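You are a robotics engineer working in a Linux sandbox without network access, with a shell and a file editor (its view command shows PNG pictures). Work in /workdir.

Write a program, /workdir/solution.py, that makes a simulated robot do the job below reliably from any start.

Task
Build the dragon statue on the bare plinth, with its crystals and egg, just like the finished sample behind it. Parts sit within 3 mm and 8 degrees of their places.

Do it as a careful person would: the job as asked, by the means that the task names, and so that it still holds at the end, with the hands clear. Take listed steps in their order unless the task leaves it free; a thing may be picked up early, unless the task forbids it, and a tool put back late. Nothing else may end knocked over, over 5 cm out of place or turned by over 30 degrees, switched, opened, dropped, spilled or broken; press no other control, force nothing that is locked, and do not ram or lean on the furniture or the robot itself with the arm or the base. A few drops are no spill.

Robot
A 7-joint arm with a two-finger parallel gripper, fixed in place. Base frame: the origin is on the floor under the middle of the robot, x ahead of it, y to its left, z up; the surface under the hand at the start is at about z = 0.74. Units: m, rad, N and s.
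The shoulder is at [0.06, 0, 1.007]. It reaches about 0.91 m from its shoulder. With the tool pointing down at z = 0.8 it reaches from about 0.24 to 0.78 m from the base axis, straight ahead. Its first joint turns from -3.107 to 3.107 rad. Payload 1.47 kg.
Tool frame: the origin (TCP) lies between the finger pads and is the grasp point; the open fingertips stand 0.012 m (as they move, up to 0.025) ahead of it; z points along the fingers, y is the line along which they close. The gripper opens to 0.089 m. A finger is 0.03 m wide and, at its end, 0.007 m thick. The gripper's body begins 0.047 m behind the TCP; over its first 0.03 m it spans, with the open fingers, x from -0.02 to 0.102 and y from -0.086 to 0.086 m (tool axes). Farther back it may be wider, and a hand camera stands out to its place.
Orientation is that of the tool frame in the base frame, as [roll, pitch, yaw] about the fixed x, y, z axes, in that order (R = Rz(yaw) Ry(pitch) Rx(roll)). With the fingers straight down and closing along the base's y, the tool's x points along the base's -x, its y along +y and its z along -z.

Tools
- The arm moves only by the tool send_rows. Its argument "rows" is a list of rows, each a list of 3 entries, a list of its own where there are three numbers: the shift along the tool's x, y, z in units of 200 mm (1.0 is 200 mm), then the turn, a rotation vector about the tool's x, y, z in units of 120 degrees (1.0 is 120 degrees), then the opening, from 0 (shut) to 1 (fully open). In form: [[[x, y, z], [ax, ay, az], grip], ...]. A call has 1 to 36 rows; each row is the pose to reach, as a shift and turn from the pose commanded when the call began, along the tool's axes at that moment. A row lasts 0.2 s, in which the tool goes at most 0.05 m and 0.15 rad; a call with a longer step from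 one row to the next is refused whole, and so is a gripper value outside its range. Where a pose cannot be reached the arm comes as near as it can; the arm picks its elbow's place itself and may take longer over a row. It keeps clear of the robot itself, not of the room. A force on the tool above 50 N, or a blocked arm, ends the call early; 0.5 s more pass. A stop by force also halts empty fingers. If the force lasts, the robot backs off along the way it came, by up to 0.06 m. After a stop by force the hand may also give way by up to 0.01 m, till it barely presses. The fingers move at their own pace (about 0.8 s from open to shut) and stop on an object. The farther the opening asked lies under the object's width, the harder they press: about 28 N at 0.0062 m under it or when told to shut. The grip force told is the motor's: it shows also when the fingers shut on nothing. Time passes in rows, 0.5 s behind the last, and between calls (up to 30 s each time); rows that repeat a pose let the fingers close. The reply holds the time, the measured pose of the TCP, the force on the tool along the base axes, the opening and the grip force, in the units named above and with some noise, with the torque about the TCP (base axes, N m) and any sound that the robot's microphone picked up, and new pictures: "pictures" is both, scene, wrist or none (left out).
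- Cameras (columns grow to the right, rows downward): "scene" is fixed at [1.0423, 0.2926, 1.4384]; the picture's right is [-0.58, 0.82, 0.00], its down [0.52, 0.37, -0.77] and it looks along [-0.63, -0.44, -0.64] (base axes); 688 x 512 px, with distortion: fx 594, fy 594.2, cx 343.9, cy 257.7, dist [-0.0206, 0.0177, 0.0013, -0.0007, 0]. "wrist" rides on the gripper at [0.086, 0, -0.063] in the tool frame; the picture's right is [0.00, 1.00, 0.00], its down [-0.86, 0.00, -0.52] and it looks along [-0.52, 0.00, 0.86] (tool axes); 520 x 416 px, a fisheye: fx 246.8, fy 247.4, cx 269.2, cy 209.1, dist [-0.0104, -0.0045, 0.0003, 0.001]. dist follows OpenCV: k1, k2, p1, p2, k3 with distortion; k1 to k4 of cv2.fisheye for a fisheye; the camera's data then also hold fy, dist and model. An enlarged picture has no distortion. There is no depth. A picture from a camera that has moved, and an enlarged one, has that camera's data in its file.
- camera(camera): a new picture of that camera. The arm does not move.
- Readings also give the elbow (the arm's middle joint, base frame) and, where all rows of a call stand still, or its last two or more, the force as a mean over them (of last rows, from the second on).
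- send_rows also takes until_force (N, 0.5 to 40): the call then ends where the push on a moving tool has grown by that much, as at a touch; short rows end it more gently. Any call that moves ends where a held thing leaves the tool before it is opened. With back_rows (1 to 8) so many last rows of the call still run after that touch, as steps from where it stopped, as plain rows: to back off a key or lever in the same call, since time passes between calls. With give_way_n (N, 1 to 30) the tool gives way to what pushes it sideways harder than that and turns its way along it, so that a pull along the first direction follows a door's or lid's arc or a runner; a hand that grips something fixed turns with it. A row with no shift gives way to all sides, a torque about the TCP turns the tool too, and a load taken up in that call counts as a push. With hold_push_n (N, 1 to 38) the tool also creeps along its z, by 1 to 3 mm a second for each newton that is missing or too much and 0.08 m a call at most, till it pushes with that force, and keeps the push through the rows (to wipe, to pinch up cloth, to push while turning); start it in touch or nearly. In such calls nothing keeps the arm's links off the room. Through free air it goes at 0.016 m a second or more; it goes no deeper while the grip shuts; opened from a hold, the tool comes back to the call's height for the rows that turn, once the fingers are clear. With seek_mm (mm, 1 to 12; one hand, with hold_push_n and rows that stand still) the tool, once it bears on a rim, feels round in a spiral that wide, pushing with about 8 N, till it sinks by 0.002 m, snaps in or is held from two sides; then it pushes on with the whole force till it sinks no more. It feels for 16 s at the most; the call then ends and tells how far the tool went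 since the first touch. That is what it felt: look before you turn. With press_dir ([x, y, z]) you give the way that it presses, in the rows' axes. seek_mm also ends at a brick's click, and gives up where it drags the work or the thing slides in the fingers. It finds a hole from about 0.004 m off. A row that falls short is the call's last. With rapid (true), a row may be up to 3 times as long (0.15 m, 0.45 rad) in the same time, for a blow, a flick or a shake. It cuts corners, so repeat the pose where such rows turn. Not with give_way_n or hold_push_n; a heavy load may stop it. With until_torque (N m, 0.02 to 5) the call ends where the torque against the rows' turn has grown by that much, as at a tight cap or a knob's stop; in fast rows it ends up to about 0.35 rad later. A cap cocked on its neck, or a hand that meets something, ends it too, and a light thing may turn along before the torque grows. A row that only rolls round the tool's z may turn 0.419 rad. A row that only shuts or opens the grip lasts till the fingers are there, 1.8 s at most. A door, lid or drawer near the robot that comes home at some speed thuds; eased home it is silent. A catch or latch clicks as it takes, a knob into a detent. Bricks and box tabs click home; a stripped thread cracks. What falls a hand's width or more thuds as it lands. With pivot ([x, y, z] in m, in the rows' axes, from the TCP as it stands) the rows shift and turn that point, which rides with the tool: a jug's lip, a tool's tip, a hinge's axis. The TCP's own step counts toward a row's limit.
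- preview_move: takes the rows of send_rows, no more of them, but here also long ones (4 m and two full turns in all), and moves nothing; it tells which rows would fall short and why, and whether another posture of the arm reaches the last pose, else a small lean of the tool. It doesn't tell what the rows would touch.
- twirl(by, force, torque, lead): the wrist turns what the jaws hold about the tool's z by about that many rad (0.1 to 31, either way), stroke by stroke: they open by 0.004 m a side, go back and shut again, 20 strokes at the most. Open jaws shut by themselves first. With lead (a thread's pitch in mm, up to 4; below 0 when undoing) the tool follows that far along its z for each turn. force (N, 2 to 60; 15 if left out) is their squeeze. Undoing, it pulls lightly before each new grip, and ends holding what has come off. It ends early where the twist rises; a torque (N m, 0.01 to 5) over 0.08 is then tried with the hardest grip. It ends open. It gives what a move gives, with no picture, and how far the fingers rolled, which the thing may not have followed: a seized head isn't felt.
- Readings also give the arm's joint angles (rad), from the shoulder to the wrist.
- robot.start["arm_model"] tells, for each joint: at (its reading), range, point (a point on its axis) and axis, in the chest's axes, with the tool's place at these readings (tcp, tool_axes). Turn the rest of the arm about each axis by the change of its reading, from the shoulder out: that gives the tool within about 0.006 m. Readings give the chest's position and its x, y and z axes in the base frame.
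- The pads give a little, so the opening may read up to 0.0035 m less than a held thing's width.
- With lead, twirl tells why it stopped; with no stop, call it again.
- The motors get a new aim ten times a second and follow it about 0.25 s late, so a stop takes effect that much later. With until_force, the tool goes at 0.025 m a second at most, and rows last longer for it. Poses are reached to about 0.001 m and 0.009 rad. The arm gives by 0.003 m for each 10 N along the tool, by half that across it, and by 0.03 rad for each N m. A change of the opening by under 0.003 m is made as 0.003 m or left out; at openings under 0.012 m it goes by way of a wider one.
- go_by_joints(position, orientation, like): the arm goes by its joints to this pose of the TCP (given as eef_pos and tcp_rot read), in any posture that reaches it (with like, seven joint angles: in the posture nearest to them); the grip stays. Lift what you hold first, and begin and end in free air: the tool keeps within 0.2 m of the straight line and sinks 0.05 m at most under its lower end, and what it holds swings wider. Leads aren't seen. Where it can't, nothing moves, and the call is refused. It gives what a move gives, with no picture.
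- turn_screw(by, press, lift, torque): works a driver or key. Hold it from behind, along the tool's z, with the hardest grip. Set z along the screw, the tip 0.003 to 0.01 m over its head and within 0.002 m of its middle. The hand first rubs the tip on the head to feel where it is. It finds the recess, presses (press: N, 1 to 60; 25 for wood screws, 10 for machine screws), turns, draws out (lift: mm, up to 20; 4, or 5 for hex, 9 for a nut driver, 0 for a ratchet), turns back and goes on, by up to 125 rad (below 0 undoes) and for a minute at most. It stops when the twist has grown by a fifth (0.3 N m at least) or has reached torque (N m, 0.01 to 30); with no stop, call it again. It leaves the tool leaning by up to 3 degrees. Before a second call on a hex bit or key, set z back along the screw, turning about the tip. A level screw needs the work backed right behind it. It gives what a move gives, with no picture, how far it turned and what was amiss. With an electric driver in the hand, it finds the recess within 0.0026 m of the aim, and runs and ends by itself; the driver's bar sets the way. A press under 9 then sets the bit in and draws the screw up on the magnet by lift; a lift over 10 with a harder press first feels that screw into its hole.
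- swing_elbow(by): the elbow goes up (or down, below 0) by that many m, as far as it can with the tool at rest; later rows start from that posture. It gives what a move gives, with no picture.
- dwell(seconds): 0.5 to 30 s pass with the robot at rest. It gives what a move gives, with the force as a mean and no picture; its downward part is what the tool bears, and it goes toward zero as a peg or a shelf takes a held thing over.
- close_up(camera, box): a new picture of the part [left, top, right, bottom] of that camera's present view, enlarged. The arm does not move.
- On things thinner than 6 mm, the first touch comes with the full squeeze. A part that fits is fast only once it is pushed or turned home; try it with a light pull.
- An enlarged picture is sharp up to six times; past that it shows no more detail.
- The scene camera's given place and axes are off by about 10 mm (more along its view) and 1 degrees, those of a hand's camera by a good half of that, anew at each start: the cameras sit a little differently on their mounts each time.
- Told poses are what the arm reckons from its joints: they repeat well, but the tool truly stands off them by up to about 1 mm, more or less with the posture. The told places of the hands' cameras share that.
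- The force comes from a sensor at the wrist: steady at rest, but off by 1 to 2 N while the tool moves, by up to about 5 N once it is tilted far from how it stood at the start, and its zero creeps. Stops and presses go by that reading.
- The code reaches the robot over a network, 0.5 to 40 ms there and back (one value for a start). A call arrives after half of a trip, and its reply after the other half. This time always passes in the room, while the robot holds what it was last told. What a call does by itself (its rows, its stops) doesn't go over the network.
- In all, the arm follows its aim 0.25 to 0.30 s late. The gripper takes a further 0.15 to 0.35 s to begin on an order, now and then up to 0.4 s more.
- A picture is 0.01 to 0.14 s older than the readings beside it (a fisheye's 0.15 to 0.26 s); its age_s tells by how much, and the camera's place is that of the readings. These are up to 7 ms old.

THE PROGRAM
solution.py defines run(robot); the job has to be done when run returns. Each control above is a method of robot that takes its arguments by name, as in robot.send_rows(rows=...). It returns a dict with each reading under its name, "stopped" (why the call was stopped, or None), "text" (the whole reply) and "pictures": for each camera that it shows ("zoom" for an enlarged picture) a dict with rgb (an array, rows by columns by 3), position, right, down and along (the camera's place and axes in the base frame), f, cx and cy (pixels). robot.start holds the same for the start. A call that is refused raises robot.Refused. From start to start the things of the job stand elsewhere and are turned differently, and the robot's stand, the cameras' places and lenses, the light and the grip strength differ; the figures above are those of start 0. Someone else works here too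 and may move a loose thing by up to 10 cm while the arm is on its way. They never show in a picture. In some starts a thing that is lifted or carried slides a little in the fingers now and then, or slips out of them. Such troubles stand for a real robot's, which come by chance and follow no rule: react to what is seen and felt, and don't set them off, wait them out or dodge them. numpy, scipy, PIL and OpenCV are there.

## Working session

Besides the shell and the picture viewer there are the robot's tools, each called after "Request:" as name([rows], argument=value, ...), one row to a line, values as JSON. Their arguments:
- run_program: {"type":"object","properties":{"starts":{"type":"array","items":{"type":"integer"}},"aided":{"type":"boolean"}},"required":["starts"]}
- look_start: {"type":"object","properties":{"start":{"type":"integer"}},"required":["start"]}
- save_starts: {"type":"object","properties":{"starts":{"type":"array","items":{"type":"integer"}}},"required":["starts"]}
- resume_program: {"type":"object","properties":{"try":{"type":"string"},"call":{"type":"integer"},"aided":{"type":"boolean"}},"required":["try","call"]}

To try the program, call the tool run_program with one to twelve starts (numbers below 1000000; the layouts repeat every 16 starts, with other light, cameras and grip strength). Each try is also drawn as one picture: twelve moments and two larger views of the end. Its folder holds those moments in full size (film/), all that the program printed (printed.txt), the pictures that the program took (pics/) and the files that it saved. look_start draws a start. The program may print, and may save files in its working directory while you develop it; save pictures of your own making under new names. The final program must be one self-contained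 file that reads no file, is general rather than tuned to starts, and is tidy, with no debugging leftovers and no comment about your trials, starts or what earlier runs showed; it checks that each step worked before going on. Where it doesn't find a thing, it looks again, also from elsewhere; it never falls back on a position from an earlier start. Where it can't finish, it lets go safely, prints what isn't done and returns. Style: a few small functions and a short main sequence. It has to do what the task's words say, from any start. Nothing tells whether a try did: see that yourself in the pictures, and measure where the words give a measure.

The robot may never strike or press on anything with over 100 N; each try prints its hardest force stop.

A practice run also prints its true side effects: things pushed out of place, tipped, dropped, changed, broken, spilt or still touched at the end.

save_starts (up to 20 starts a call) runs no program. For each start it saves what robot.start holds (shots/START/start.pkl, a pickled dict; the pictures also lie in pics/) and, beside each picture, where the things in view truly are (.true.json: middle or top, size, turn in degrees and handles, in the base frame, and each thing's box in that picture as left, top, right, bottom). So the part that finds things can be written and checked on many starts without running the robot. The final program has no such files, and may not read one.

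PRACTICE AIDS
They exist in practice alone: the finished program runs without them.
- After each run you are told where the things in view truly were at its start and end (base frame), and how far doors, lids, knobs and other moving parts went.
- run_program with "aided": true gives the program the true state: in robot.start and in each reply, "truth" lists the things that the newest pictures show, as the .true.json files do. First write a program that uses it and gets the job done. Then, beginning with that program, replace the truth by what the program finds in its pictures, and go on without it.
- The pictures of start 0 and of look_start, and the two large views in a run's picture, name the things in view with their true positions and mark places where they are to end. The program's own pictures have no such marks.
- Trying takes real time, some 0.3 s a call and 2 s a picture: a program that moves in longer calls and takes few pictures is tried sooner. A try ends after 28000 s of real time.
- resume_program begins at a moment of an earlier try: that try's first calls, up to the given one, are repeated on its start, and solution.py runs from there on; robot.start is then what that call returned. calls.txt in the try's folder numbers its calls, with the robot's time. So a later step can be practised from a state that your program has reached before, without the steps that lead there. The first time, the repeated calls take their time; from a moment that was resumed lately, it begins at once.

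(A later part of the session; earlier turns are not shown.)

```bash
cd /workdir && wc -l src/*.py dev/*.py | tail -70 && cat src/a_geom.py src/b_kit.py src/bb_scene.py
```

```text
    74 src/a_geom.py
   134 src/b_kit.py
   193 src/bb_scene.py
    76 src/c_pic.py
    74 src/d_plinth.py
   155 src/e_fit.py
   158 src/f_arm.py
   198 src/g_find.py
   201 src/h_plan.py
   137 src/i_hand.py
    55 src/j_job.py
   117 dev/b_kit_first.py
    73 dev/base.py
     5 dev/build.py
    17 dev/ex1.py
    62 dev/ex10.py
     4 dev/ex11.py
    17 dev/ex12.py
    48 dev/ex13.py
    43 dev/ex14.py
    11 dev/ex2.py
    22 dev/ex3.py
    56 dev/ex4.py
    46 dev/ex5.py
    14 dev/ex6.py
    82 dev/ex7.py
    91 dev/ex8.py
     9 dev/ex9.py
    45 dev/hooks.py
    91 dev/lib.py
    27 dev/model.py
    13 dev/mont.py
   169 dev/mot.py
    60 dev/refine.py
     9 dev/t1.py
    18 dev/t10.py
    17 dev/t11.py
     4 dev/t12.py
     7 dev/t13.py
     9 dev/t14.py
     9 dev/t15.py
    15 dev/t16.py
    28 dev/t17.py
    21 dev/t18.py
    13 dev/t19.py
    39 dev/t2.py
    14 dev/t20.py
     7 dev/t21.py
    10 dev/t22.py
     6 dev/t23.py
     3 dev/t24.py
    17 dev/t25.py
    22 dev/t26.py
     8 dev/t27.py
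    22 dev/t28.py
     6 dev/t29.py
    13 dev/t3.py
    12 dev/t30.py
    16 dev/t31.py
    13 dev/t32.py
    22 dev/t33.py
    18 dev/t34.py
    15 dev/t4.py
    12 dev/t5.py
    18 dev/t6.py
     6 dev/t7.py
    10 dev/t8.py
     8 dev/t9.py
    44 dev/vis.py
  3088 total
"""Builds the dragon statue: finds the plinth and the parts with the hand camera, then plugs in one part after another."""
from dataclasses import dataclass, replace
from functools import cache, cached_property

import cv2
import numpy as np
from scipy import ndimage
from scipy.optimize import least_squares, linear_sum_assignment
from scipy.spatial import ConvexHull, cKDTree
from scipy.spatial.transform import Rotation

MM = 0.001
DEG = np.pi / 180
UP = np.array([0.0, 0.0, 1.0])
inv, norm = np.linalg.inv, np.linalg.norm


class Trouble(Exception):
    """A step that cannot be done."""


# ---------------------------------------------------------------- poses (4 x 4 matrices)

def pose(at=(0, 0, 0), turn=(0, 0, 0)):
    T = np.zeros((*np.broadcast(at, turn).shape[:-1], 4, 4))
    T[..., :3, :3], T[..., :3, 3], T[..., 3, 3] = Rotation.from_rotvec(turn).as_matrix(), at, 1
    return T


def upright(at, yaw):
    return pose(at, yaw * UP)


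def shifted(T, by):
    return pose(by) @ T


def at_height(T, z):
    return shifted(T, (z - T[2, 3]) * UP)


def apply(T, points):
    return np.asarray(points) @ T[:3, :3].T + T[:3, 3]


def turn_of(T):
    return Rotation.from_matrix(T[:3, :3]).as_rotvec()


def apart(A, B):
    """The distance and the angle between two poses."""
    return norm(A[:3, 3] - B[:3, 3]), norm(turn_of(inv(A) @ B))


def halfway(A, B):
    return A @ pose((inv(A) @ B)[:3, 3] / 2, turn_of(inv(A) @ B) / 2)


def tilt_of(T):
    return np.arccos(np.clip(T[..., 2, 2], -1, 1))


def heading(T):
    return np.arctan2(T[1, 0], T[0, 0])


def wrap(angle):
    return (angle + np.pi) % (2 * np.pi) - np.pi


def unit(v):
    return v / np.maximum(norm(v, axis=-1, keepdims=True), 1e-12)


# ---------------------------------------------------------------- the kit (mm; x to the dragon's front, origin at the peg's root)

PLINTH_TOP = (206, 132)
PLINTH_SIZE = (214, 140, 28)
STAND_SIZE = (44, 44, 18)
BOARD_SIZE, BOARD_MIDDLE = (680, 320, 16), (0, 20)
WING_SWEEP = 148 * DEG
GLOBE = np.array([[np.cos(a) * np.cos(b), np.sin(a) * np.cos(b), np.sin(b)]
                  for a in np.arange(0, 360, 15) * DEG for b in np.arange(-90, 91, 15) * DEG]).round(6)


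def hull(*nodes, roundness=1):
    """One convex piece around nodes (x, y, z, radius or three radii); roundness 0 makes the nodes boxes."""
    return [np.vstack([[x, y, z] + np.sign(GLOBE) * abs(GLOBE) ** roundness * r for x, y, z, r in nodes]) * MM]


def loft(*nodes, roundness=1):
    return [hull(*ends, roundness=roundness)[0] for ends in zip(nodes, nodes[1:])]


def lathe(*rings, roundness=1):
    return hull(*[(0, 0, z, (r, r, 0)) for z, r in rings], roundness=roundness)


def paired(pieces):
    return pieces + [piece * [1, -1, 1] for piece in pieces]


def tail_shape():
    skin = lathe((0, 9.7), (5, 10.3)) + loft(
        (8.8, 0.3, 12.7, 10.0), (-7.0, 0.6, 12.5, 9.0), (-16.1, 5.0, 13.1, 8.6), (-24.1, 11.8, 16.3, 7.4),
        (-26.9, 20.6, 22.0, 6.4), (-26.3, 31.3, 31.2, 5.2), (-17.9, 39.5, 44.5, 3.5))
    return skin + hull((-22.5, 44.2, 47.9, 0), (-20.5, 35.7, 49.8, 0), (-12.9, 33.9, 45.8, 0), (-12.4, 45.4, 42.4, 0), (-7.2, 45.1, 61.8, 0)), []


def body_shape():
    trunk = loft((-12.4, 0, 3, (24.3, 22.2, 0)), (-11.1, 0, 15, (33.2, 24.9, 0)), (-7.5, 0, 30, (29.7, 24.9, 0)), (-0.8, 0, 40, (29.3, 22.9, 0)),
                 (2.5, 0, 50, (28.3, 21.8, 0)), (6.0, 0, 62, (32.4, 24.4, 0)), (6.8, 0, 74, (28.8, 21.9, 0)), roundness=0.8)
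    legs = (loft((24.2, 17.1, 44.1, 7.0), (31.8, 19.2, 26.0, 5.4), (37.3, 17.3, 9.2, 5.0))
            + loft((-21.8, 22.0, 22.6, 8.2), (-5.7, 23.8, 20.8, 8.0), (-13.8, 26.5, 5.9, 4.5), (5.7, 26.8, 5.6, 4.4)))
    belly = loft((20, 0, 10, (3, 11, 2)), (28, 0, 40, (3, 11, 2)), (35, 0, 60, (3, 11, 2)), (34, 0, 72, (3, 11, 2)), roundness=0.3)
    spines = loft((-45, 0, 14, (4, 2, 2)), (-30, 0, 50, (4, 2, 2)), (-23, 0, 72, (4, 2, 2)))
    claws = hull((44, 17, 3, (5, 5, 3))) + hull((14, 26, 4, (6, 5, 3)))
    return trunk + paired(legs), belly + spines + paired(claws)


def neck_shape():
    skin = loft(*[(x, 0, z, (13.0 - z / 50 * 3.0, 11.6 - z / 50 * 2.4, 0)) for x, z in [(0.8, 0), (-0.1, 12), (2.0, 25), (6.1, 38), (8.8, 50)]], roundness=0.8)
    plates = loft((11, 0, 5, (2, 7, 2)), (11, 0, 22, (2, 7, 2)), (16, 0, 45, (2, 7, 2)), roundness=0.3)
    return skin, plates + loft((-14, 0, 7, (4, 2, 2)), (-13, 0, 22, (4, 2, 2)), (-5, 0, 46, (4, 2, 2)))


def head_shape():
    skull = hull((-11.0, 0, 14.7, (0, 7.5, 7.3)), (-4, 0, 16.1, (0, 9.5, 9.7)), (4, 0, 14.4, (0, 12.2, 13.2)), (12, 0, 16.5, (0, 9.7, 9.1)),
                 (31.9, 0, 13.3, (0, 4.2, 4.4)))
    horns = loft((-3, 8, 19, 3.5), (-11, 13, 27, 3), (-17, 15, 36, 2), (-21, 14, 44, 1))
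    return skull + lathe((0, 9.1), (6, 9.6)) + hull((7.7, 0, 5.9, 5.0), (23.8, 0, -0.4, 2.7)), paired(horns + hull((9, 10, 19, 3)))


def wing_shape(side):
    elbow = (10.6, 0, 71.8)
    tips = [(86.8, 0, 99.4), (92.7, 0, 60.6), (69.0, 0, 29.3), (33.8, 0, 14.8)]
    rim = [tips[0], (78.2, 0, 86.0), (81.6, 0, 70.9), tips[1], (76.5, 0, 54.5), (67.6, 0, 42.2), tips[2], (50.3, 0, 31.4), (38.8, 0, 25.0), tips[3], (3, 0, 14.8)]
    arm = lathe((0, 6.7), (7.1, 7.0)) + loft((0, 0, 7, 5.5), (-0.0, 0, 30, 5.8), (3.8, 0, 52, 5.2), (11.5, 0, 70.9, 4.8))
    ribs = [hull((*elbow, 3.9), (*tip, 2.1))[0] for tip in tips]
    web = [hull(*[(*corner, (0, 2.4, 0)) for corner in (elbow, *edge)])[0] for edge in zip(rim, rim[1:])]
    claw = hull((11, 0, 75, 2), (10, 0, 84, 0.5))
    return [[apply(upright((0, 0, 0), side * WING_SWEEP), piece) for piece in group] for group in (arm + ribs + web, claw)]


def egg_shape():
    return lathe((0, 7.4), (4, 10.8), (9, 12.3), (15, 12.5), (21, 11.3), (26, 9.7), (31, 6.2), (33.2, 2.3)), []


def crystal_shape(height):
    return lathe((0, 8.1), (height - 15.9, 9.6), (height, 0), roundness=0), []


@dataclass
class Part:
    """A part: where it plugs in, its peg, where the pads hold it, and its shape (skin in its own colour, and trim)."""
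    name: str
    colour: str
    parent: str
    socket: tuple
    peg_width: float
    peg_length: float
    grip: tuple
    shape: tuple
    grip_yaw: float = 0
    symmetry: int = 1

    def __post_init__(self):
        half = self.peg_width / 2
        peg = lathe((0, half), (2.5 - self.peg_length, half), (-self.peg_length, half - 1.5), roundness=0)
        self.skin, self.trim, self.peg = ([piece[ConvexHull(piece).vertices] for piece in group] for group in (*self.shape, peg))
        self.pieces = self.skin + self.trim + self.peg
        self.corners = np.vstack(self.pieces)
        self.middle = (self.corners.min(0) + self.corners.max(0)) / 2
        self.radius = norm(self.corners - self.middle, axis=1).max()
        self.inside, self.surface = sample_solid(self.pieces)
        self.centre_of_mass, self.flesh = self.inside.mean(0), sample_solid(self.skin)[0]


def lattice(low, high, pitch):
    return np.stack(np.meshgrid(*[np.arange(a, b + 1e-9, step) for a, b, step in np.broadcast(low, high, pitch)], indexing="ij"), axis=-1)


def sample_solid(pieces, pitch=2.5 * MM):
    """Points inside a union of convex pieces, and points on its surface."""
    corners = np.vstack(pieces)
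    grid = lattice(corners.min(0) - pitch / 2, corners.max(0) + pitch, pitch).reshape(-1, 3)
    height, normal = np.ones(len(grid)), np.zeros_like(grid)
    for piece in pieces:
        faces = ConvexHull(piece).equations
        near = np.flatnonzero(((grid > piece.min(0) - pitch) & (grid < piece.max(0) + pitch)).all(1))
        above = grid[near] @ faces[:, :3].T + faces[:, 3]
        closer = above.max(1) < height[near]
        height[near[closer]], normal[near[closer]] = above.max(1)[closer], faces[above.argmax(1)[closer], :3]
    return grid[height < 0], (grid - height[:, None] * normal)[abs(height) < pitch / 2]


KIT = {part.name: part for part in [
    Part("tail", "red", "plinth", (-66, -10, 0), 10, 14.5, (11, 0, 21.5), tail_shape(), -3 * DEG),
    Part("egg", "gold", "plinth", (12, 46, 0), 8, 12, (0, 0, 22), egg_shape(), symmetry=4),
    Part("short crystal", "green", "plinth", (78, 38, 0), 8, 12, (0, 0, 23), crystal_shape(40), symmetry=4),
    Part("tall crystal", "blue", "plinth", (78, -38, 0), 8, 12, (0, 0, 32), crystal_shape(62), symmetry=4),
    Part("body", "red", "plinth", (0, -10, 0), 16, 15, (6, 0, 60), body_shape()),
    Part("neck", "red", "body", (21, 0, 74), 10, 13, (4, 0, 32), neck_shape()),
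    Part("right wing", "red", "body", (-5, -12, 74), 8, 13, (-11, -7, 54), wing_shape(-1), -WING_SWEEP),
    Part("left wing", "red", "body", (-5, 12, 74), 8, 13, (-11, 7, 54), wing_shape(1), WING_SWEEP),
    Part("head", "red", "neck", (8, 0, 50), 8, 12, (9, 0, 22.5), head_shape())]}


# ---------------------------------------------------------------- the hand and what is in its way

SHOULDER = np.array([0.06, 0.0, 1.007])
REACH, WRIST_BEHIND, WRIST_ASIDE = 0.637, 0.247, 0.076
MAX_OPENING, MAX_ROLL, MAX_LEAN = 0.089, 2.7, 56 * DEG
CELL, MAP = 3 * MM, 400


def hand(at, yaw, tilt=0.0):
    """A pose of the tool, pointing down but for a tilt about the line along which it closes."""
    return upright(at, yaw) @ pose(turn=(0, -tilt, 0)) @ pose(turn=(np.pi, 0, 0))


def lean_of(T):
    """The turn that takes straight down to the tool's direction."""
    return unit(np.cross(-UP, T[:3, 2])) * np.arccos(np.clip(-T[2, 2], -1, 1))


def yaw_of(T):
    """The tool's heading with its lean taken out."""
    x, y = (T[..., k, 0] * (1 - T[..., 2, 2]) + T[..., k, 2] * T[..., 2, 0] for k in (0, 1))
    return np.arctan2(y, x)


def bearing(T):
    return np.arctan2(T[..., 1, 3], T[..., 0, 3] - SHOULDER[0])


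def roll_of(T):
    """About the angle of the arm's last joint."""
    return wrap(bearing(T) - yaw_of(T))


def wrist_of(T):
    along = T[..., :3, 2]
    behind = T[..., :3, 3] - WRIST_BEHIND * along
    return behind + WRIST_ASIDE * unit(np.cross(np.cross(along, SHOULDER - behind), along))


def spare_reach(T):
    return REACH - norm(wrist_of(T) - SHOULDER, axis=-1)


def within_reach(T):
    """The pose, leaned outward if the arm is too short for it."""
    T, outward = T.copy(), pose(turn=0.005 * np.array([np.sin(bearing(T)), -np.cos(bearing(T)), 0]))
    for _ in range(200):
        if spare_reach(T) >= 0:
            break
        T[:3, :3] = outward[:3, :3] @ T[:3, :3]
    return T


def fingertip(opening):
    """How far the fingertips stand ahead of the TCP: they swing on links, and so draw back as they open."""
    return np.sqrt((55 * MM) ** 2 - (opening / 2 - 8.6 * MM) ** 2) - 30 * MM


def gripper_boxes(opening):
    """The hand as boxes (lower and upper corner) in the tool frame; those on the side of +y come first."""
    w, tip = opening / 2 / MM, fingertip(opening) / MM
    half = np.array([[-15, w, tip - 10, 15, w + 9, tip], [-15, w, -15, 15, w + 16, tip - 10], [-16, w, -22, 16, w + 20, -15],
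                     [-18, w, -32, 18, w + 28, -22], [-19, 12, -62, 19, min(w + 54, 88), -32], [-20, 0, -75, 20, 54, -47],
                     [-40, 0, -200, 40, 54, -65], [66, -24, -100, 104, 24, -47], [20, 0, -120, 70, 24, -65],
                     [-66, 0, -135, 0, 26, -80]]).reshape(-1, 2, 3) * MM
    return np.vstack([half, np.sort(half * [1, -1, 1], axis=1)])


def box_corners(boxes):
    return boxes[:, np.array(list(np.ndindex(2, 2, 2))), [0, 1, 2]].reshape(-1, 3)


@cache
def hand_points(opening):
    """Points about 12 mm apart on the outside of the hand."""
    boxes = gripper_boxes(opening)
    points = np.vstack([lattice(low, high, (high - low) / np.ceil((high - low) / 0.012)).reshape(-1, 3) for low, high in boxes])
    inside = (points > boxes[:, :1] + [MM, -MM, -MM]) & (points < boxes[:, 1:] - MM)
    return points[~inside.all(2).any(0)].astype(np.float32)


def box_gap(points, boxes):
    """The least distance between points and boxes, below 0 inside, up to 3 cm."""
    points, (low, high) = points.T.copy(), boxes.transpose(1, 0, 2)[..., None]
    points = points.compress(((points > low.min(0) - 0.03) & (points < high.max(0) + 0.03)).all(0), axis=1)
    gaps = np.maximum(low - points, points - high)
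    return (norm(np.maximum(gaps, 0), axis=1) + np.minimum(gaps.max(1), 0)).min(initial=0.03)


def hand_clearance(T, opening, points):
    local = apply(inv(T), points)
    local[:, 1] = abs(local[:, 1])
    return box_gap(local, gripper_boxes(opening)[:10])


def block_under(T, size):
    return T, np.array([[[-0.5, -0.5, -1], [0.5, 0.5, 0]]]) * size * MM


def block_top(T, box):
    return apply(T, lattice(box[0, 0] * [1, 1, 0], box[0, 1], 2 * MM)[:, :, 0])


def block_rim(T, box):
    top = block_top(T, box)
    return np.vstack([top[0], top[-1], top[:, 0], top[:, -1]])


@dataclass(frozen=True)
class Scene:
    """The floor's height, the parts' poses by name, the blocks as (pose, box) by name, and points on other things."""
    floor: float
    poses: dict
    blocks: dict
    clutter: np.ndarray

    @property
    def plinth(self):
        return self.blocks["plinth"][0]

    @property
    def stand_top(self):
        return self.floor + (BOARD_SIZE[2] + STAND_SIZE[2]) * MM

    def home(self, part):
        """The pose in which the part belongs."""
        return (self.plinth if part.parent == "plinth" else self.home(KIT[part.parent])) @ pose(np.array(part.socket) * MM)

    def seated(self, part):
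        """Whether the part sits in its place, as far as it was seen."""
        if part.name not in self.poses:
            return False
        off = inv(self.home(part)) @ self.poses[part.name]
        angle = tilt_of(off) if part.symmetry == 4 else norm(turn_of(off))
        return abs(off[2, 3]) < 2.5 * MM and norm(off[:3, 3]) < 3.5 * MM and angle < 7.5 * DEG

    def without(self, name):
        return replace(self, poses={other: T for other, T in self.poses.items() if other != name})

    def with_part(self, name, T):
        return replace(self, poses={**self.poses, name: T})

    def with_block(self, name, T, size=STAND_SIZE):
        return replace(self, blocks={**self.blocks, name: block_under(T, size)})

    def with_clutter(self, *clouds):
        return replace(self, clutter=np.vstack([self.clutter, *clouds]))

    @cached_property
    def things(self):
        return np.vstack([self.clutter, *(apply(T, KIT[name].surface) for name, T in self.poses.items())])

    @cached_property
    def points(self):
        return np.vstack([self.things, *(block_rim(*block) for block in self.blocks.values())])

    @cached_property
    def tree(self):
        return cKDTree(self.points)

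    @cached_property
    def relief(self):
        """How high things stand, as a map with its middle at the base and cells of CELL."""
        tops = np.vstack([self.things, *(block_top(*block).reshape(-1, 3) for block in self.blocks.values())])
        heights = np.full((2 * MAP, 2 * MAP), self.floor, np.float32)
        np.maximum.at(heights, tuple(np.clip(tops[:, 1::-1] / CELL + MAP, 0, 2 * MAP - 1).round().astype(int).T), tops[:, 2])
        return heights

    def headroom(self, poses, points, spread=0):
        """For each of many poses, how high each of the points stands over the relief, widened by so many cells."""
        x, y, z = ((poses[:, k, :3] @ points.T + poses[:, k, 3:]).astype(np.float32) for k in range(3))
        return z - cv2.remap(cv2.dilate(self.relief, np.ones((2 * spread + 1,) * 2)), x / CELL + MAP, y / CELL + MAP, cv2.INTER_NEAREST)

    def open_to(self, tools, openings):
        """Roughly, for many poses at once, whether the hand can come down to them."""
        clear, steps = np.zeros(len(tools), bool), np.round(openings / (4 * MM))
        for step in np.unique(steps):
            clear[steps == step] = self.headroom(tools[steps == step].astype(np.float32), hand_points(step * 4 * MM), 1).min(1) > 0
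        return clear

    def ground_gap(self, points):
        """How near the points come to the floor and to the blocks, up to 3 cm."""
        return min([points[:, 2].min() - self.floor, *(box_gap(apply(inv(T), points), box) for T, box in self.blocks.values())])

    def gap(self, points):
        return min(self.ground_gap(points), self.tree.query(points, distance_upper_bound=0.03)[0].min())

    def clearance(self, T, opening, load=None):
        """How near the hand and the wrist come to anything, and the points that the hand carries, up to 3 cm."""
        return min(self.ground_gap(apply(T, box_corners(gripper_boxes(opening)))), hand_clearance(T, opening, self.points),
                   self.tree.query(wrist_of(T))[0] - 0.06, np.inf if load is None else self.gap(apply(T, load)))
```

```bash
cd /workdir && cat src/c_pic.py src/d_plinth.py src/e_fit.py
```

```text
# ---------------------------------------------------------------- pictures

DARK = 0.4


class Picture:
    """A picture of the hand camera; `mount` corrects the camera's told place and `gains` its colour cast."""

    def __init__(self, data, tcp, opening, mount, gains=1):
        self.lens, self.tcp, self.opening, self.mount = data, tcp, opening, mount
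        self.rgb = cv2.GaussianBlur((data["rgb"] * gains).astype(np.float32), (0, 0), 0.8)
        axes = np.column_stack([data["right"], data["down"], data["along"]])
        self.told = pose(data["position"], Rotation.from_matrix(axes).as_rotvec())

    @property
    def camera(self):
        return self.told @ self.mount

    @property
    def eye(self):
        return self.camera[:3, 3]

    def project(self, points):
        return pixels(self.lens, apply(inv(self.camera), points)).astype(np.float32)

    def sample(self, points):
        """The colours at a 2-D array of points; NaN outside the picture."""
        return cv2.remap(self.rgb, self.project(points), None, cv2.INTER_LINEAR, borderValue=(np.nan,) * 3)


def pixels(lens, q):
    """Where points given in the camera's axes show in its picture."""
    if lens.get("model") == "fisheye":
        off = np.maximum(norm(q[..., :2], axis=-1, keepdims=True), 1e-9)
        angle = np.arctan2(off, q[..., 2:])
        flat = q[..., :2] / off * angle * np.polyval([*lens["dist"][::-1], 1], angle ** 2)
    else:
        flat = q[..., :2] / np.maximum(q[..., 2:], 5 * MM)
    return flat * [lens["f"], lens.get("fy", lens["f"])] + [lens["cx"], lens["cy"]]


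def tint(rgb, colour):
    """How much the pixels have this colour: about 0 for grey, 0.5 for the colour in full."""
    r, g, b = np.moveaxis(rgb, -1, 0)
    rg, rb, gb = ((more - less) / (more + less + 12) for more, less in ((r, g), (r, b), (g, b)))
    return np.minimum(*{"red": (rg, rb + 0.1), "green": (-rg, gb + 0.25), "blue": (-rb, 0.25 - rg), "gold": (gb, 0.7 - rg)}[colour])


def find_edges(picture, points, across, reach, colour=None):
    """Seeks an edge from each point along `across`: where the colour or the dark ends, or else the sharpest change.

    Returns the points found and which of them are clear."""
    steps = np.linspace(-reach, reach, 33)
    lines = points[:, None] + steps[:, None] * across[:, None]
    along = unit(np.cross(across, points - picture.eye))[:, None]
    rgb = sum(picture.sample(lines + side * MM * along) for side in (-0.5, 0, 0.5)) / 3
    blur = max(1.5, 0.3 * MM / (steps[1] - steps[0]))

    def slope(values):
        return np.nan_to_num(ndimage.gaussian_filter1d(values, blur, axis=1, order=1, mode="nearest")) * blur * 2.5

    if colour:
        rise = DARK * np.maximum(slope(np.log(rgb.max(2) + 25)), 0) - slope(tint(rgb, colour))
    else:
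        rise = norm(slope(rgb), axis=2) / (np.nan_to_num(rgb).mean((1, 2))[:, None] + 20)
    best = np.clip((rise * (1 - 0.4 * (steps / reach) ** 2)).argmax(1), 1, len(steps) - 2)
    before, peak, after = (rise[np.arange(len(best)), best + k] for k in (-1, 0, 1))
    fine = np.clip(0.5 * (before - after) / np.minimum(before - 2 * peak + after, -1e-9), -1, 1)
    return points + (steps[best] + fine * (steps[1] - steps[0]))[:, None] * across, peak > 0.07


def soften(miss, scale):
    """Residuals for least squares in which outliers weigh little."""
    return np.sign(miss) * np.sqrt(np.log1p((miss / scale) ** 2))


# ---------------------------------------------------------------- the plinth

def square_edges(x, y, length, width, count):
    """Points on the sides of a level rectangle (mm), and their tangents."""
    tangents = np.repeat([[0, 1, 0], [-1, 0, 0], [0, -1, 0], [1, 0, 0]], count, axis=0)
    along = np.tile(np.linspace(-0.3, 0.3, count), 4)[:, None]
    return ((np.cross(tangents, UP) / 2 + tangents * along) * [length, width, 0] + [x, y, 0]) * MM, tangents


def plinth_sockets(filled=()):
    return [(*part.socket[:2], part.peg_width + 0.3) for part in KIT.values() if part.parent == "plinth" and part.name not in filled]


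def match_plinth(picture, centre, span, yaws, pitch):
    """The best match of the bare plinth's top within `span` of `centre`: its score and its pose."""
    def grid(half):
        ticks = np.arange(-round(half / pitch), round(half / pitch) + 1) * pitch
        return np.stack([*np.meshgrid(ticks, ticks), np.zeros((len(ticks),) * 2)], axis=-1)

    def detail(image):
        return image - 0.8 * cv2.GaussianBlur(image, (0, 0), 10 * MM / pitch)

    view = detail(np.log(np.nan_to_num(picture.sample(grid(span + 0.14) + centre).mean(2), nan=60) + 20))
    best = (-1, None)
    for yaw in yaws:
        flat = apply(upright((0, 0, 0), -yaw), grid(0.14))[..., :2] / MM
        top = (abs(flat) < np.array(PLINTH_TOP) / 2).all(2).astype(np.float32)
        for x, y, size in plinth_sockets():
            top[(abs(flat - [x, y]) < size / 2).all(2)] = -0.5
        _, score, _, at = cv2.minMaxLoc(cv2.matchTemplate(view, detail(top), cv2.TM_CCOEFF_NORMED))
        if score > best[0]:
            best = (score, upright(centre + [at[0] * pitch - span, at[1] * pitch - span, 0], yaw))
    return best


def calibrate(pictures, guess, filled=()):
    """Fits the plinth's pose to its edges, and the camera's mount too while it is bare; also tells the share of edges that agree."""
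    edges = [square_edges(0, 0, *PLINTH_TOP, 9)] + [square_edges(x, y, size, size, 3) for x, y, size in plinth_sockets(filled)]
    points, tangents = (np.vstack(group) for group in zip(*edges))
    yaws = heading(guess) + np.arange(-4, 4.1, 1) * DEG
    seen = [match_plinth(picture, guess[:3, 3], 0.03, yaws, 1 * MM)[1] for picture in pictures]

    def unpack(x):
        return guess @ upright(x[:3], x[3]), pictures[0].mount if filled else pose(x[4:7], x[7:])

    def trace(picture, T, reach):
        placed = apply(T, points)
        found, clear = find_edges(picture, placed, unit(np.cross(tangents @ T[:3, :3].T, placed - picture.eye)), reach)
        return apply(inv(picture.camera), found), clear

    def errors(x):
        plinth, mount = unpack(x)
        cameras = [inv(plinth) @ picture.told @ mount for picture in pictures]
        return np.array([(unit(np.cross(tangents, ray @ C[:3, :3].T)) * (C[:3, 3] - points)).sum(1) for C, ray in zip(cameras, rays)])

    x = np.zeros(10)
    for reach in (4 * MM, 2 * MM, 1.2 * MM):
        rays, clear = map(np.array, zip(*[trace(picture, T, reach) for picture, T in zip(pictures, seen)]))
        for scale in (10 * MM, reach / 5):
            x = least_squares(lambda x: soften(errors(x)[clear], scale), x, x_scale=0.01).x
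        plinth, mount = unpack(x)
        seen = [plinth] * len(pictures)
        for picture in pictures:
            picture.mount = mount
    return plinth, mount, (clear & (abs(errors(x)) < 0.6 * MM)).mean()


def colour_gains(pictures, plinth):
    """The gains that make the plinth's top grey."""
    top = apply(plinth, lattice((-0.09, -0.05, 0), (0.09, 0.05, 0), 0.01)[:, :, 0])
    grey = np.nanmedian([picture.sample(top) for picture in pictures], axis=(0, 1, 2))
    return grey.mean() / grey


# ---------------------------------------------------------------- fitting a part's outline to pictures

def hidden(picture, points, scene):
    """Which points show against the hand or lie behind a block."""
    behind = np.zeros(len(points), bool)
    for (T, boxes), depth in [((picture.tcp, gripper_boxes(picture.opening)), np.inf), *((block, 1) for block in scene.blocks.values())]:
        eye = apply(inv(T), picture.eye)
        hits = (boxes[:, :, None] - eye) / (apply(inv(T), points) - eye + 1e-12)
        enter, leave = hits.min(1).max(2), hits.max(1).min(2)
        behind |= ((0 < enter) & (enter < np.minimum(leave, depth))).any(0)
    return behind


class Sketch:
    """A small flat view from an eye toward a point, in which parts are drawn."""

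    def __init__(self, eye, centre, radius, size):
        self.camera = pose(eye, Rotation.align_vectors([unit(centre - eye)], [UP])[0].as_rotvec())
        self.lens = {"f": size / 2 * norm(centre - eye) / radius, "cx": size / 2, "cy": size / 2}
        self.mask = np.zeros((size, size), np.uint8)

    def flat(self, points):
        return pixels(self.lens, apply(inv(self.camera), points)).astype(np.float32)

    def draw(self, points, value=1):
        """Fills the convex hull of the points, and returns its corners in turn."""
        u = self.flat(points)
        ring = cv2.convexHull(u, returnPoints=False)[:, 0]
        cv2.fillConvexPoly(self.mask, (u[ring] * 8).astype(np.int32), value, shift=3)
        return ring

    def draw_parts(self, poses, value=1):
        for name, T in poses.items():
            part = KIT[name]
            u = self.flat(apply(T, part.corners[::7]))
            if (u.max(0) > 0).all() and (u.min(0) < len(self.mask)).all():
                for piece in part.pieces:
                    self.draw(apply(T, piece), value)

    def covered(self, points):
        u = np.clip(self.flat(points).round().astype(int), 0, len(self.mask) - 1)
        return self.mask[u[:, 1], u[:, 0]] > 0

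    def trace(self, pieces, T):
        """Draws the pieces, and returns points all round each of them and the outward directions there."""
        points, tangents, eye = [], [], self.camera[:3, 3]
        for piece in pieces:
            piece = apply(T, piece)
            ring = piece[self.draw(piece)]
            sides = np.roll(ring, -1, axis=0) - ring
            lengths = norm(np.cross(sides, unit(ring - eye)), axis=1)
            ticks = np.arange(0, lengths.sum(), 1.5 * MM)
            k = np.searchsorted(lengths.cumsum(), ticks, side="right")
            points.append(ring[k] + sides[k] * (1 - (lengths.cumsum()[k] - ticks) / lengths[k])[:, None])
            tangents.append(sides[k])
        return np.vstack(points), unit(np.cross(np.vstack(tangents), np.vstack(points) - eye))


def contours(part, T, picture, scene, margin):
    """The visible edges of the skin, the peg and the sockets, as (points, directions across, colour within)."""
    sketch = Sketch(picture.eye, apply(T, part.middle), 1.5 * part.radius + margin, 600)
    sketch.draw_parts(scene.poses)
    for piece in part.trim:
        sketch.draw(apply(T, piece))
    for pieces, colour in ((part.skin, part.colour), (part.peg, None)):
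        points, across = sketch.trace(pieces, T)
        keep = np.isfinite(picture.sample(points[None])[0, :, 0])
        for out in (0.8 * MM, margin):
            keep &= ~sketch.covered(points + out * across)
        for out in (-1 * MM, margin):
            keep &= ~hidden(picture, points + out * across, scene)
        yield points[keep], across[keep], colour
    yield *socket_rims(part, T, picture, scene), None


def socket_rims(part, T, picture, scene):
    """Points on the visible rims of the part's sockets, and the directions across them."""
    points, tangents = np.zeros((2, 0, 3))
    for child in KIT.values():
        if child.parent == part.name and unit(apply(inv(T), picture.eye) - np.array(child.socket) * MM)[2] > 0.3:
            rim, along = square_edges(*child.socket[:2], *[child.peg_width + 0.3] * 2, 4)
            points, tangents = np.vstack([points, apply(T, rim + child.socket[2] * MM * UP)]), np.vstack([tangents, along @ T[:3, :3].T])
    if not len(points):
        return points, tangents
    sketch = Sketch(picture.eye, apply(T, part.middle), 1.5 * part.radius, 200)
    sketch.draw_parts({name: P for name, P in scene.poses.items() if name != part.parent})
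    keep = ~sketch.covered(points) & ~hidden(picture, points, scene) & np.isfinite(picture.sample(points[None])[0, :, 0])
    return points[keep], unit(np.cross(tangents, points - picture.eye))[keep]


@dataclass
class Fit:
    """A pose, and how many points of the outline agree with the pictures and how many don't."""
    pose: np.ndarray
    hits: int = 0
    misses: int = 0

    @property
    def share(self):
        return self.hits / (self.hits + self.misses + 10)

    @property
    def score(self):
        return self.hits - self.misses / 2


def fit(part, guess, pictures, scene, slack=(30, 30, 30, 30, 30, 30), frame=None, reaches=(8, 5, 3, 2, 1.5), held=False):
    """Refines a part's pose. It is likely to be off by `slack` (mm and degrees), along and about the axes of `frame`.

    A held part's pose is in the tool's frame; a small shift between the camera and the arm is then fitted with it."""
    frame = pose(apply(guess, part.middle)) if frame is None else frame
    scale = np.r_[slack, [2 * held] * 3] * np.repeat([MM, DEG, MM], 3)

    def placed(x):
        return frame @ pose(*np.split(x * scale, 3)[:2]) @ inv(frame) @ guess

    def errors(x):
        return ((apply(placed(x), local) - found) * across).sum(1) + drift @ (x * scale)[6:]

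    x = np.zeros(9)
    for reach in np.array(reaches) * MM:
        edges = []
        for picture in pictures:
            base = picture.tcp if held else np.eye(4)
            T = shifted(base @ placed(x), (x * scale)[6:])
            for points, normals, colour in contours(part, T, picture, scene, min(reach, 3 * MM)):
                if len(points):
                    seen, clear = find_edges(picture, points, normals, reach, colour)
                    edges.append((apply(inv(T), points), apply(inv(base), seen), normals @ base[:3, :3], normals, clear))
        if not edges:
            return Fit(guess)
        local, found, across, drift, clear = map(np.concatenate, zip(*edges))
        x = least_squares(lambda x: np.r_[soften(errors(x)[clear], reach / 3), 3 * soften(x, 1)], x, max_nfev=12).x
    good = clear & (abs(errors(x)) < 0.9 * MM)
    result = Fit(placed(x), good.sum(), (~good).sum()); result.shift = (x * scale)[6:]
    return result


def best_fit(part, guesses, pictures, scene, **options):
    return max((fit(part, T, pictures, scene, **options) for T in guesses), key=lambda result: result.score)


def wide_fit(part, guesses, pictures, scene, held=False, **options):
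    """The best fit from very many guesses. Only those are tried that put the part most on its own colour."""
    points = part.flesh[np.random.default_rng(0).choice(len(part.flesh), 150)]
    clouds = points @ guesses[:, :3, :3].transpose(0, 2, 1) + guesses[:, None, :3, 3]
    cover = sum((tint(picture.sample(apply(picture.tcp, clouds) if held else clouds), part.colour) > TINTS[part.colour]).mean(1) for picture in pictures)
    rough = []
    while len(rough) < 24 and cover.max() > 0:
        rough.append(fit(part, guesses[cover.argmax()], pictures, scene, reaches=(7, 4), held=held, **options))
        cover[norm(clouds - clouds[cover.argmax()], axis=2).mean(1) < 7 * MM] = 0
    rough.sort(key=lambda result: -result.score)
    return best_fit(part, [result.pose for result in rough[:5]] or guesses[:1], pictures, scene, reaches=(5, 3, 2, 1.5), held=held, **options)
```

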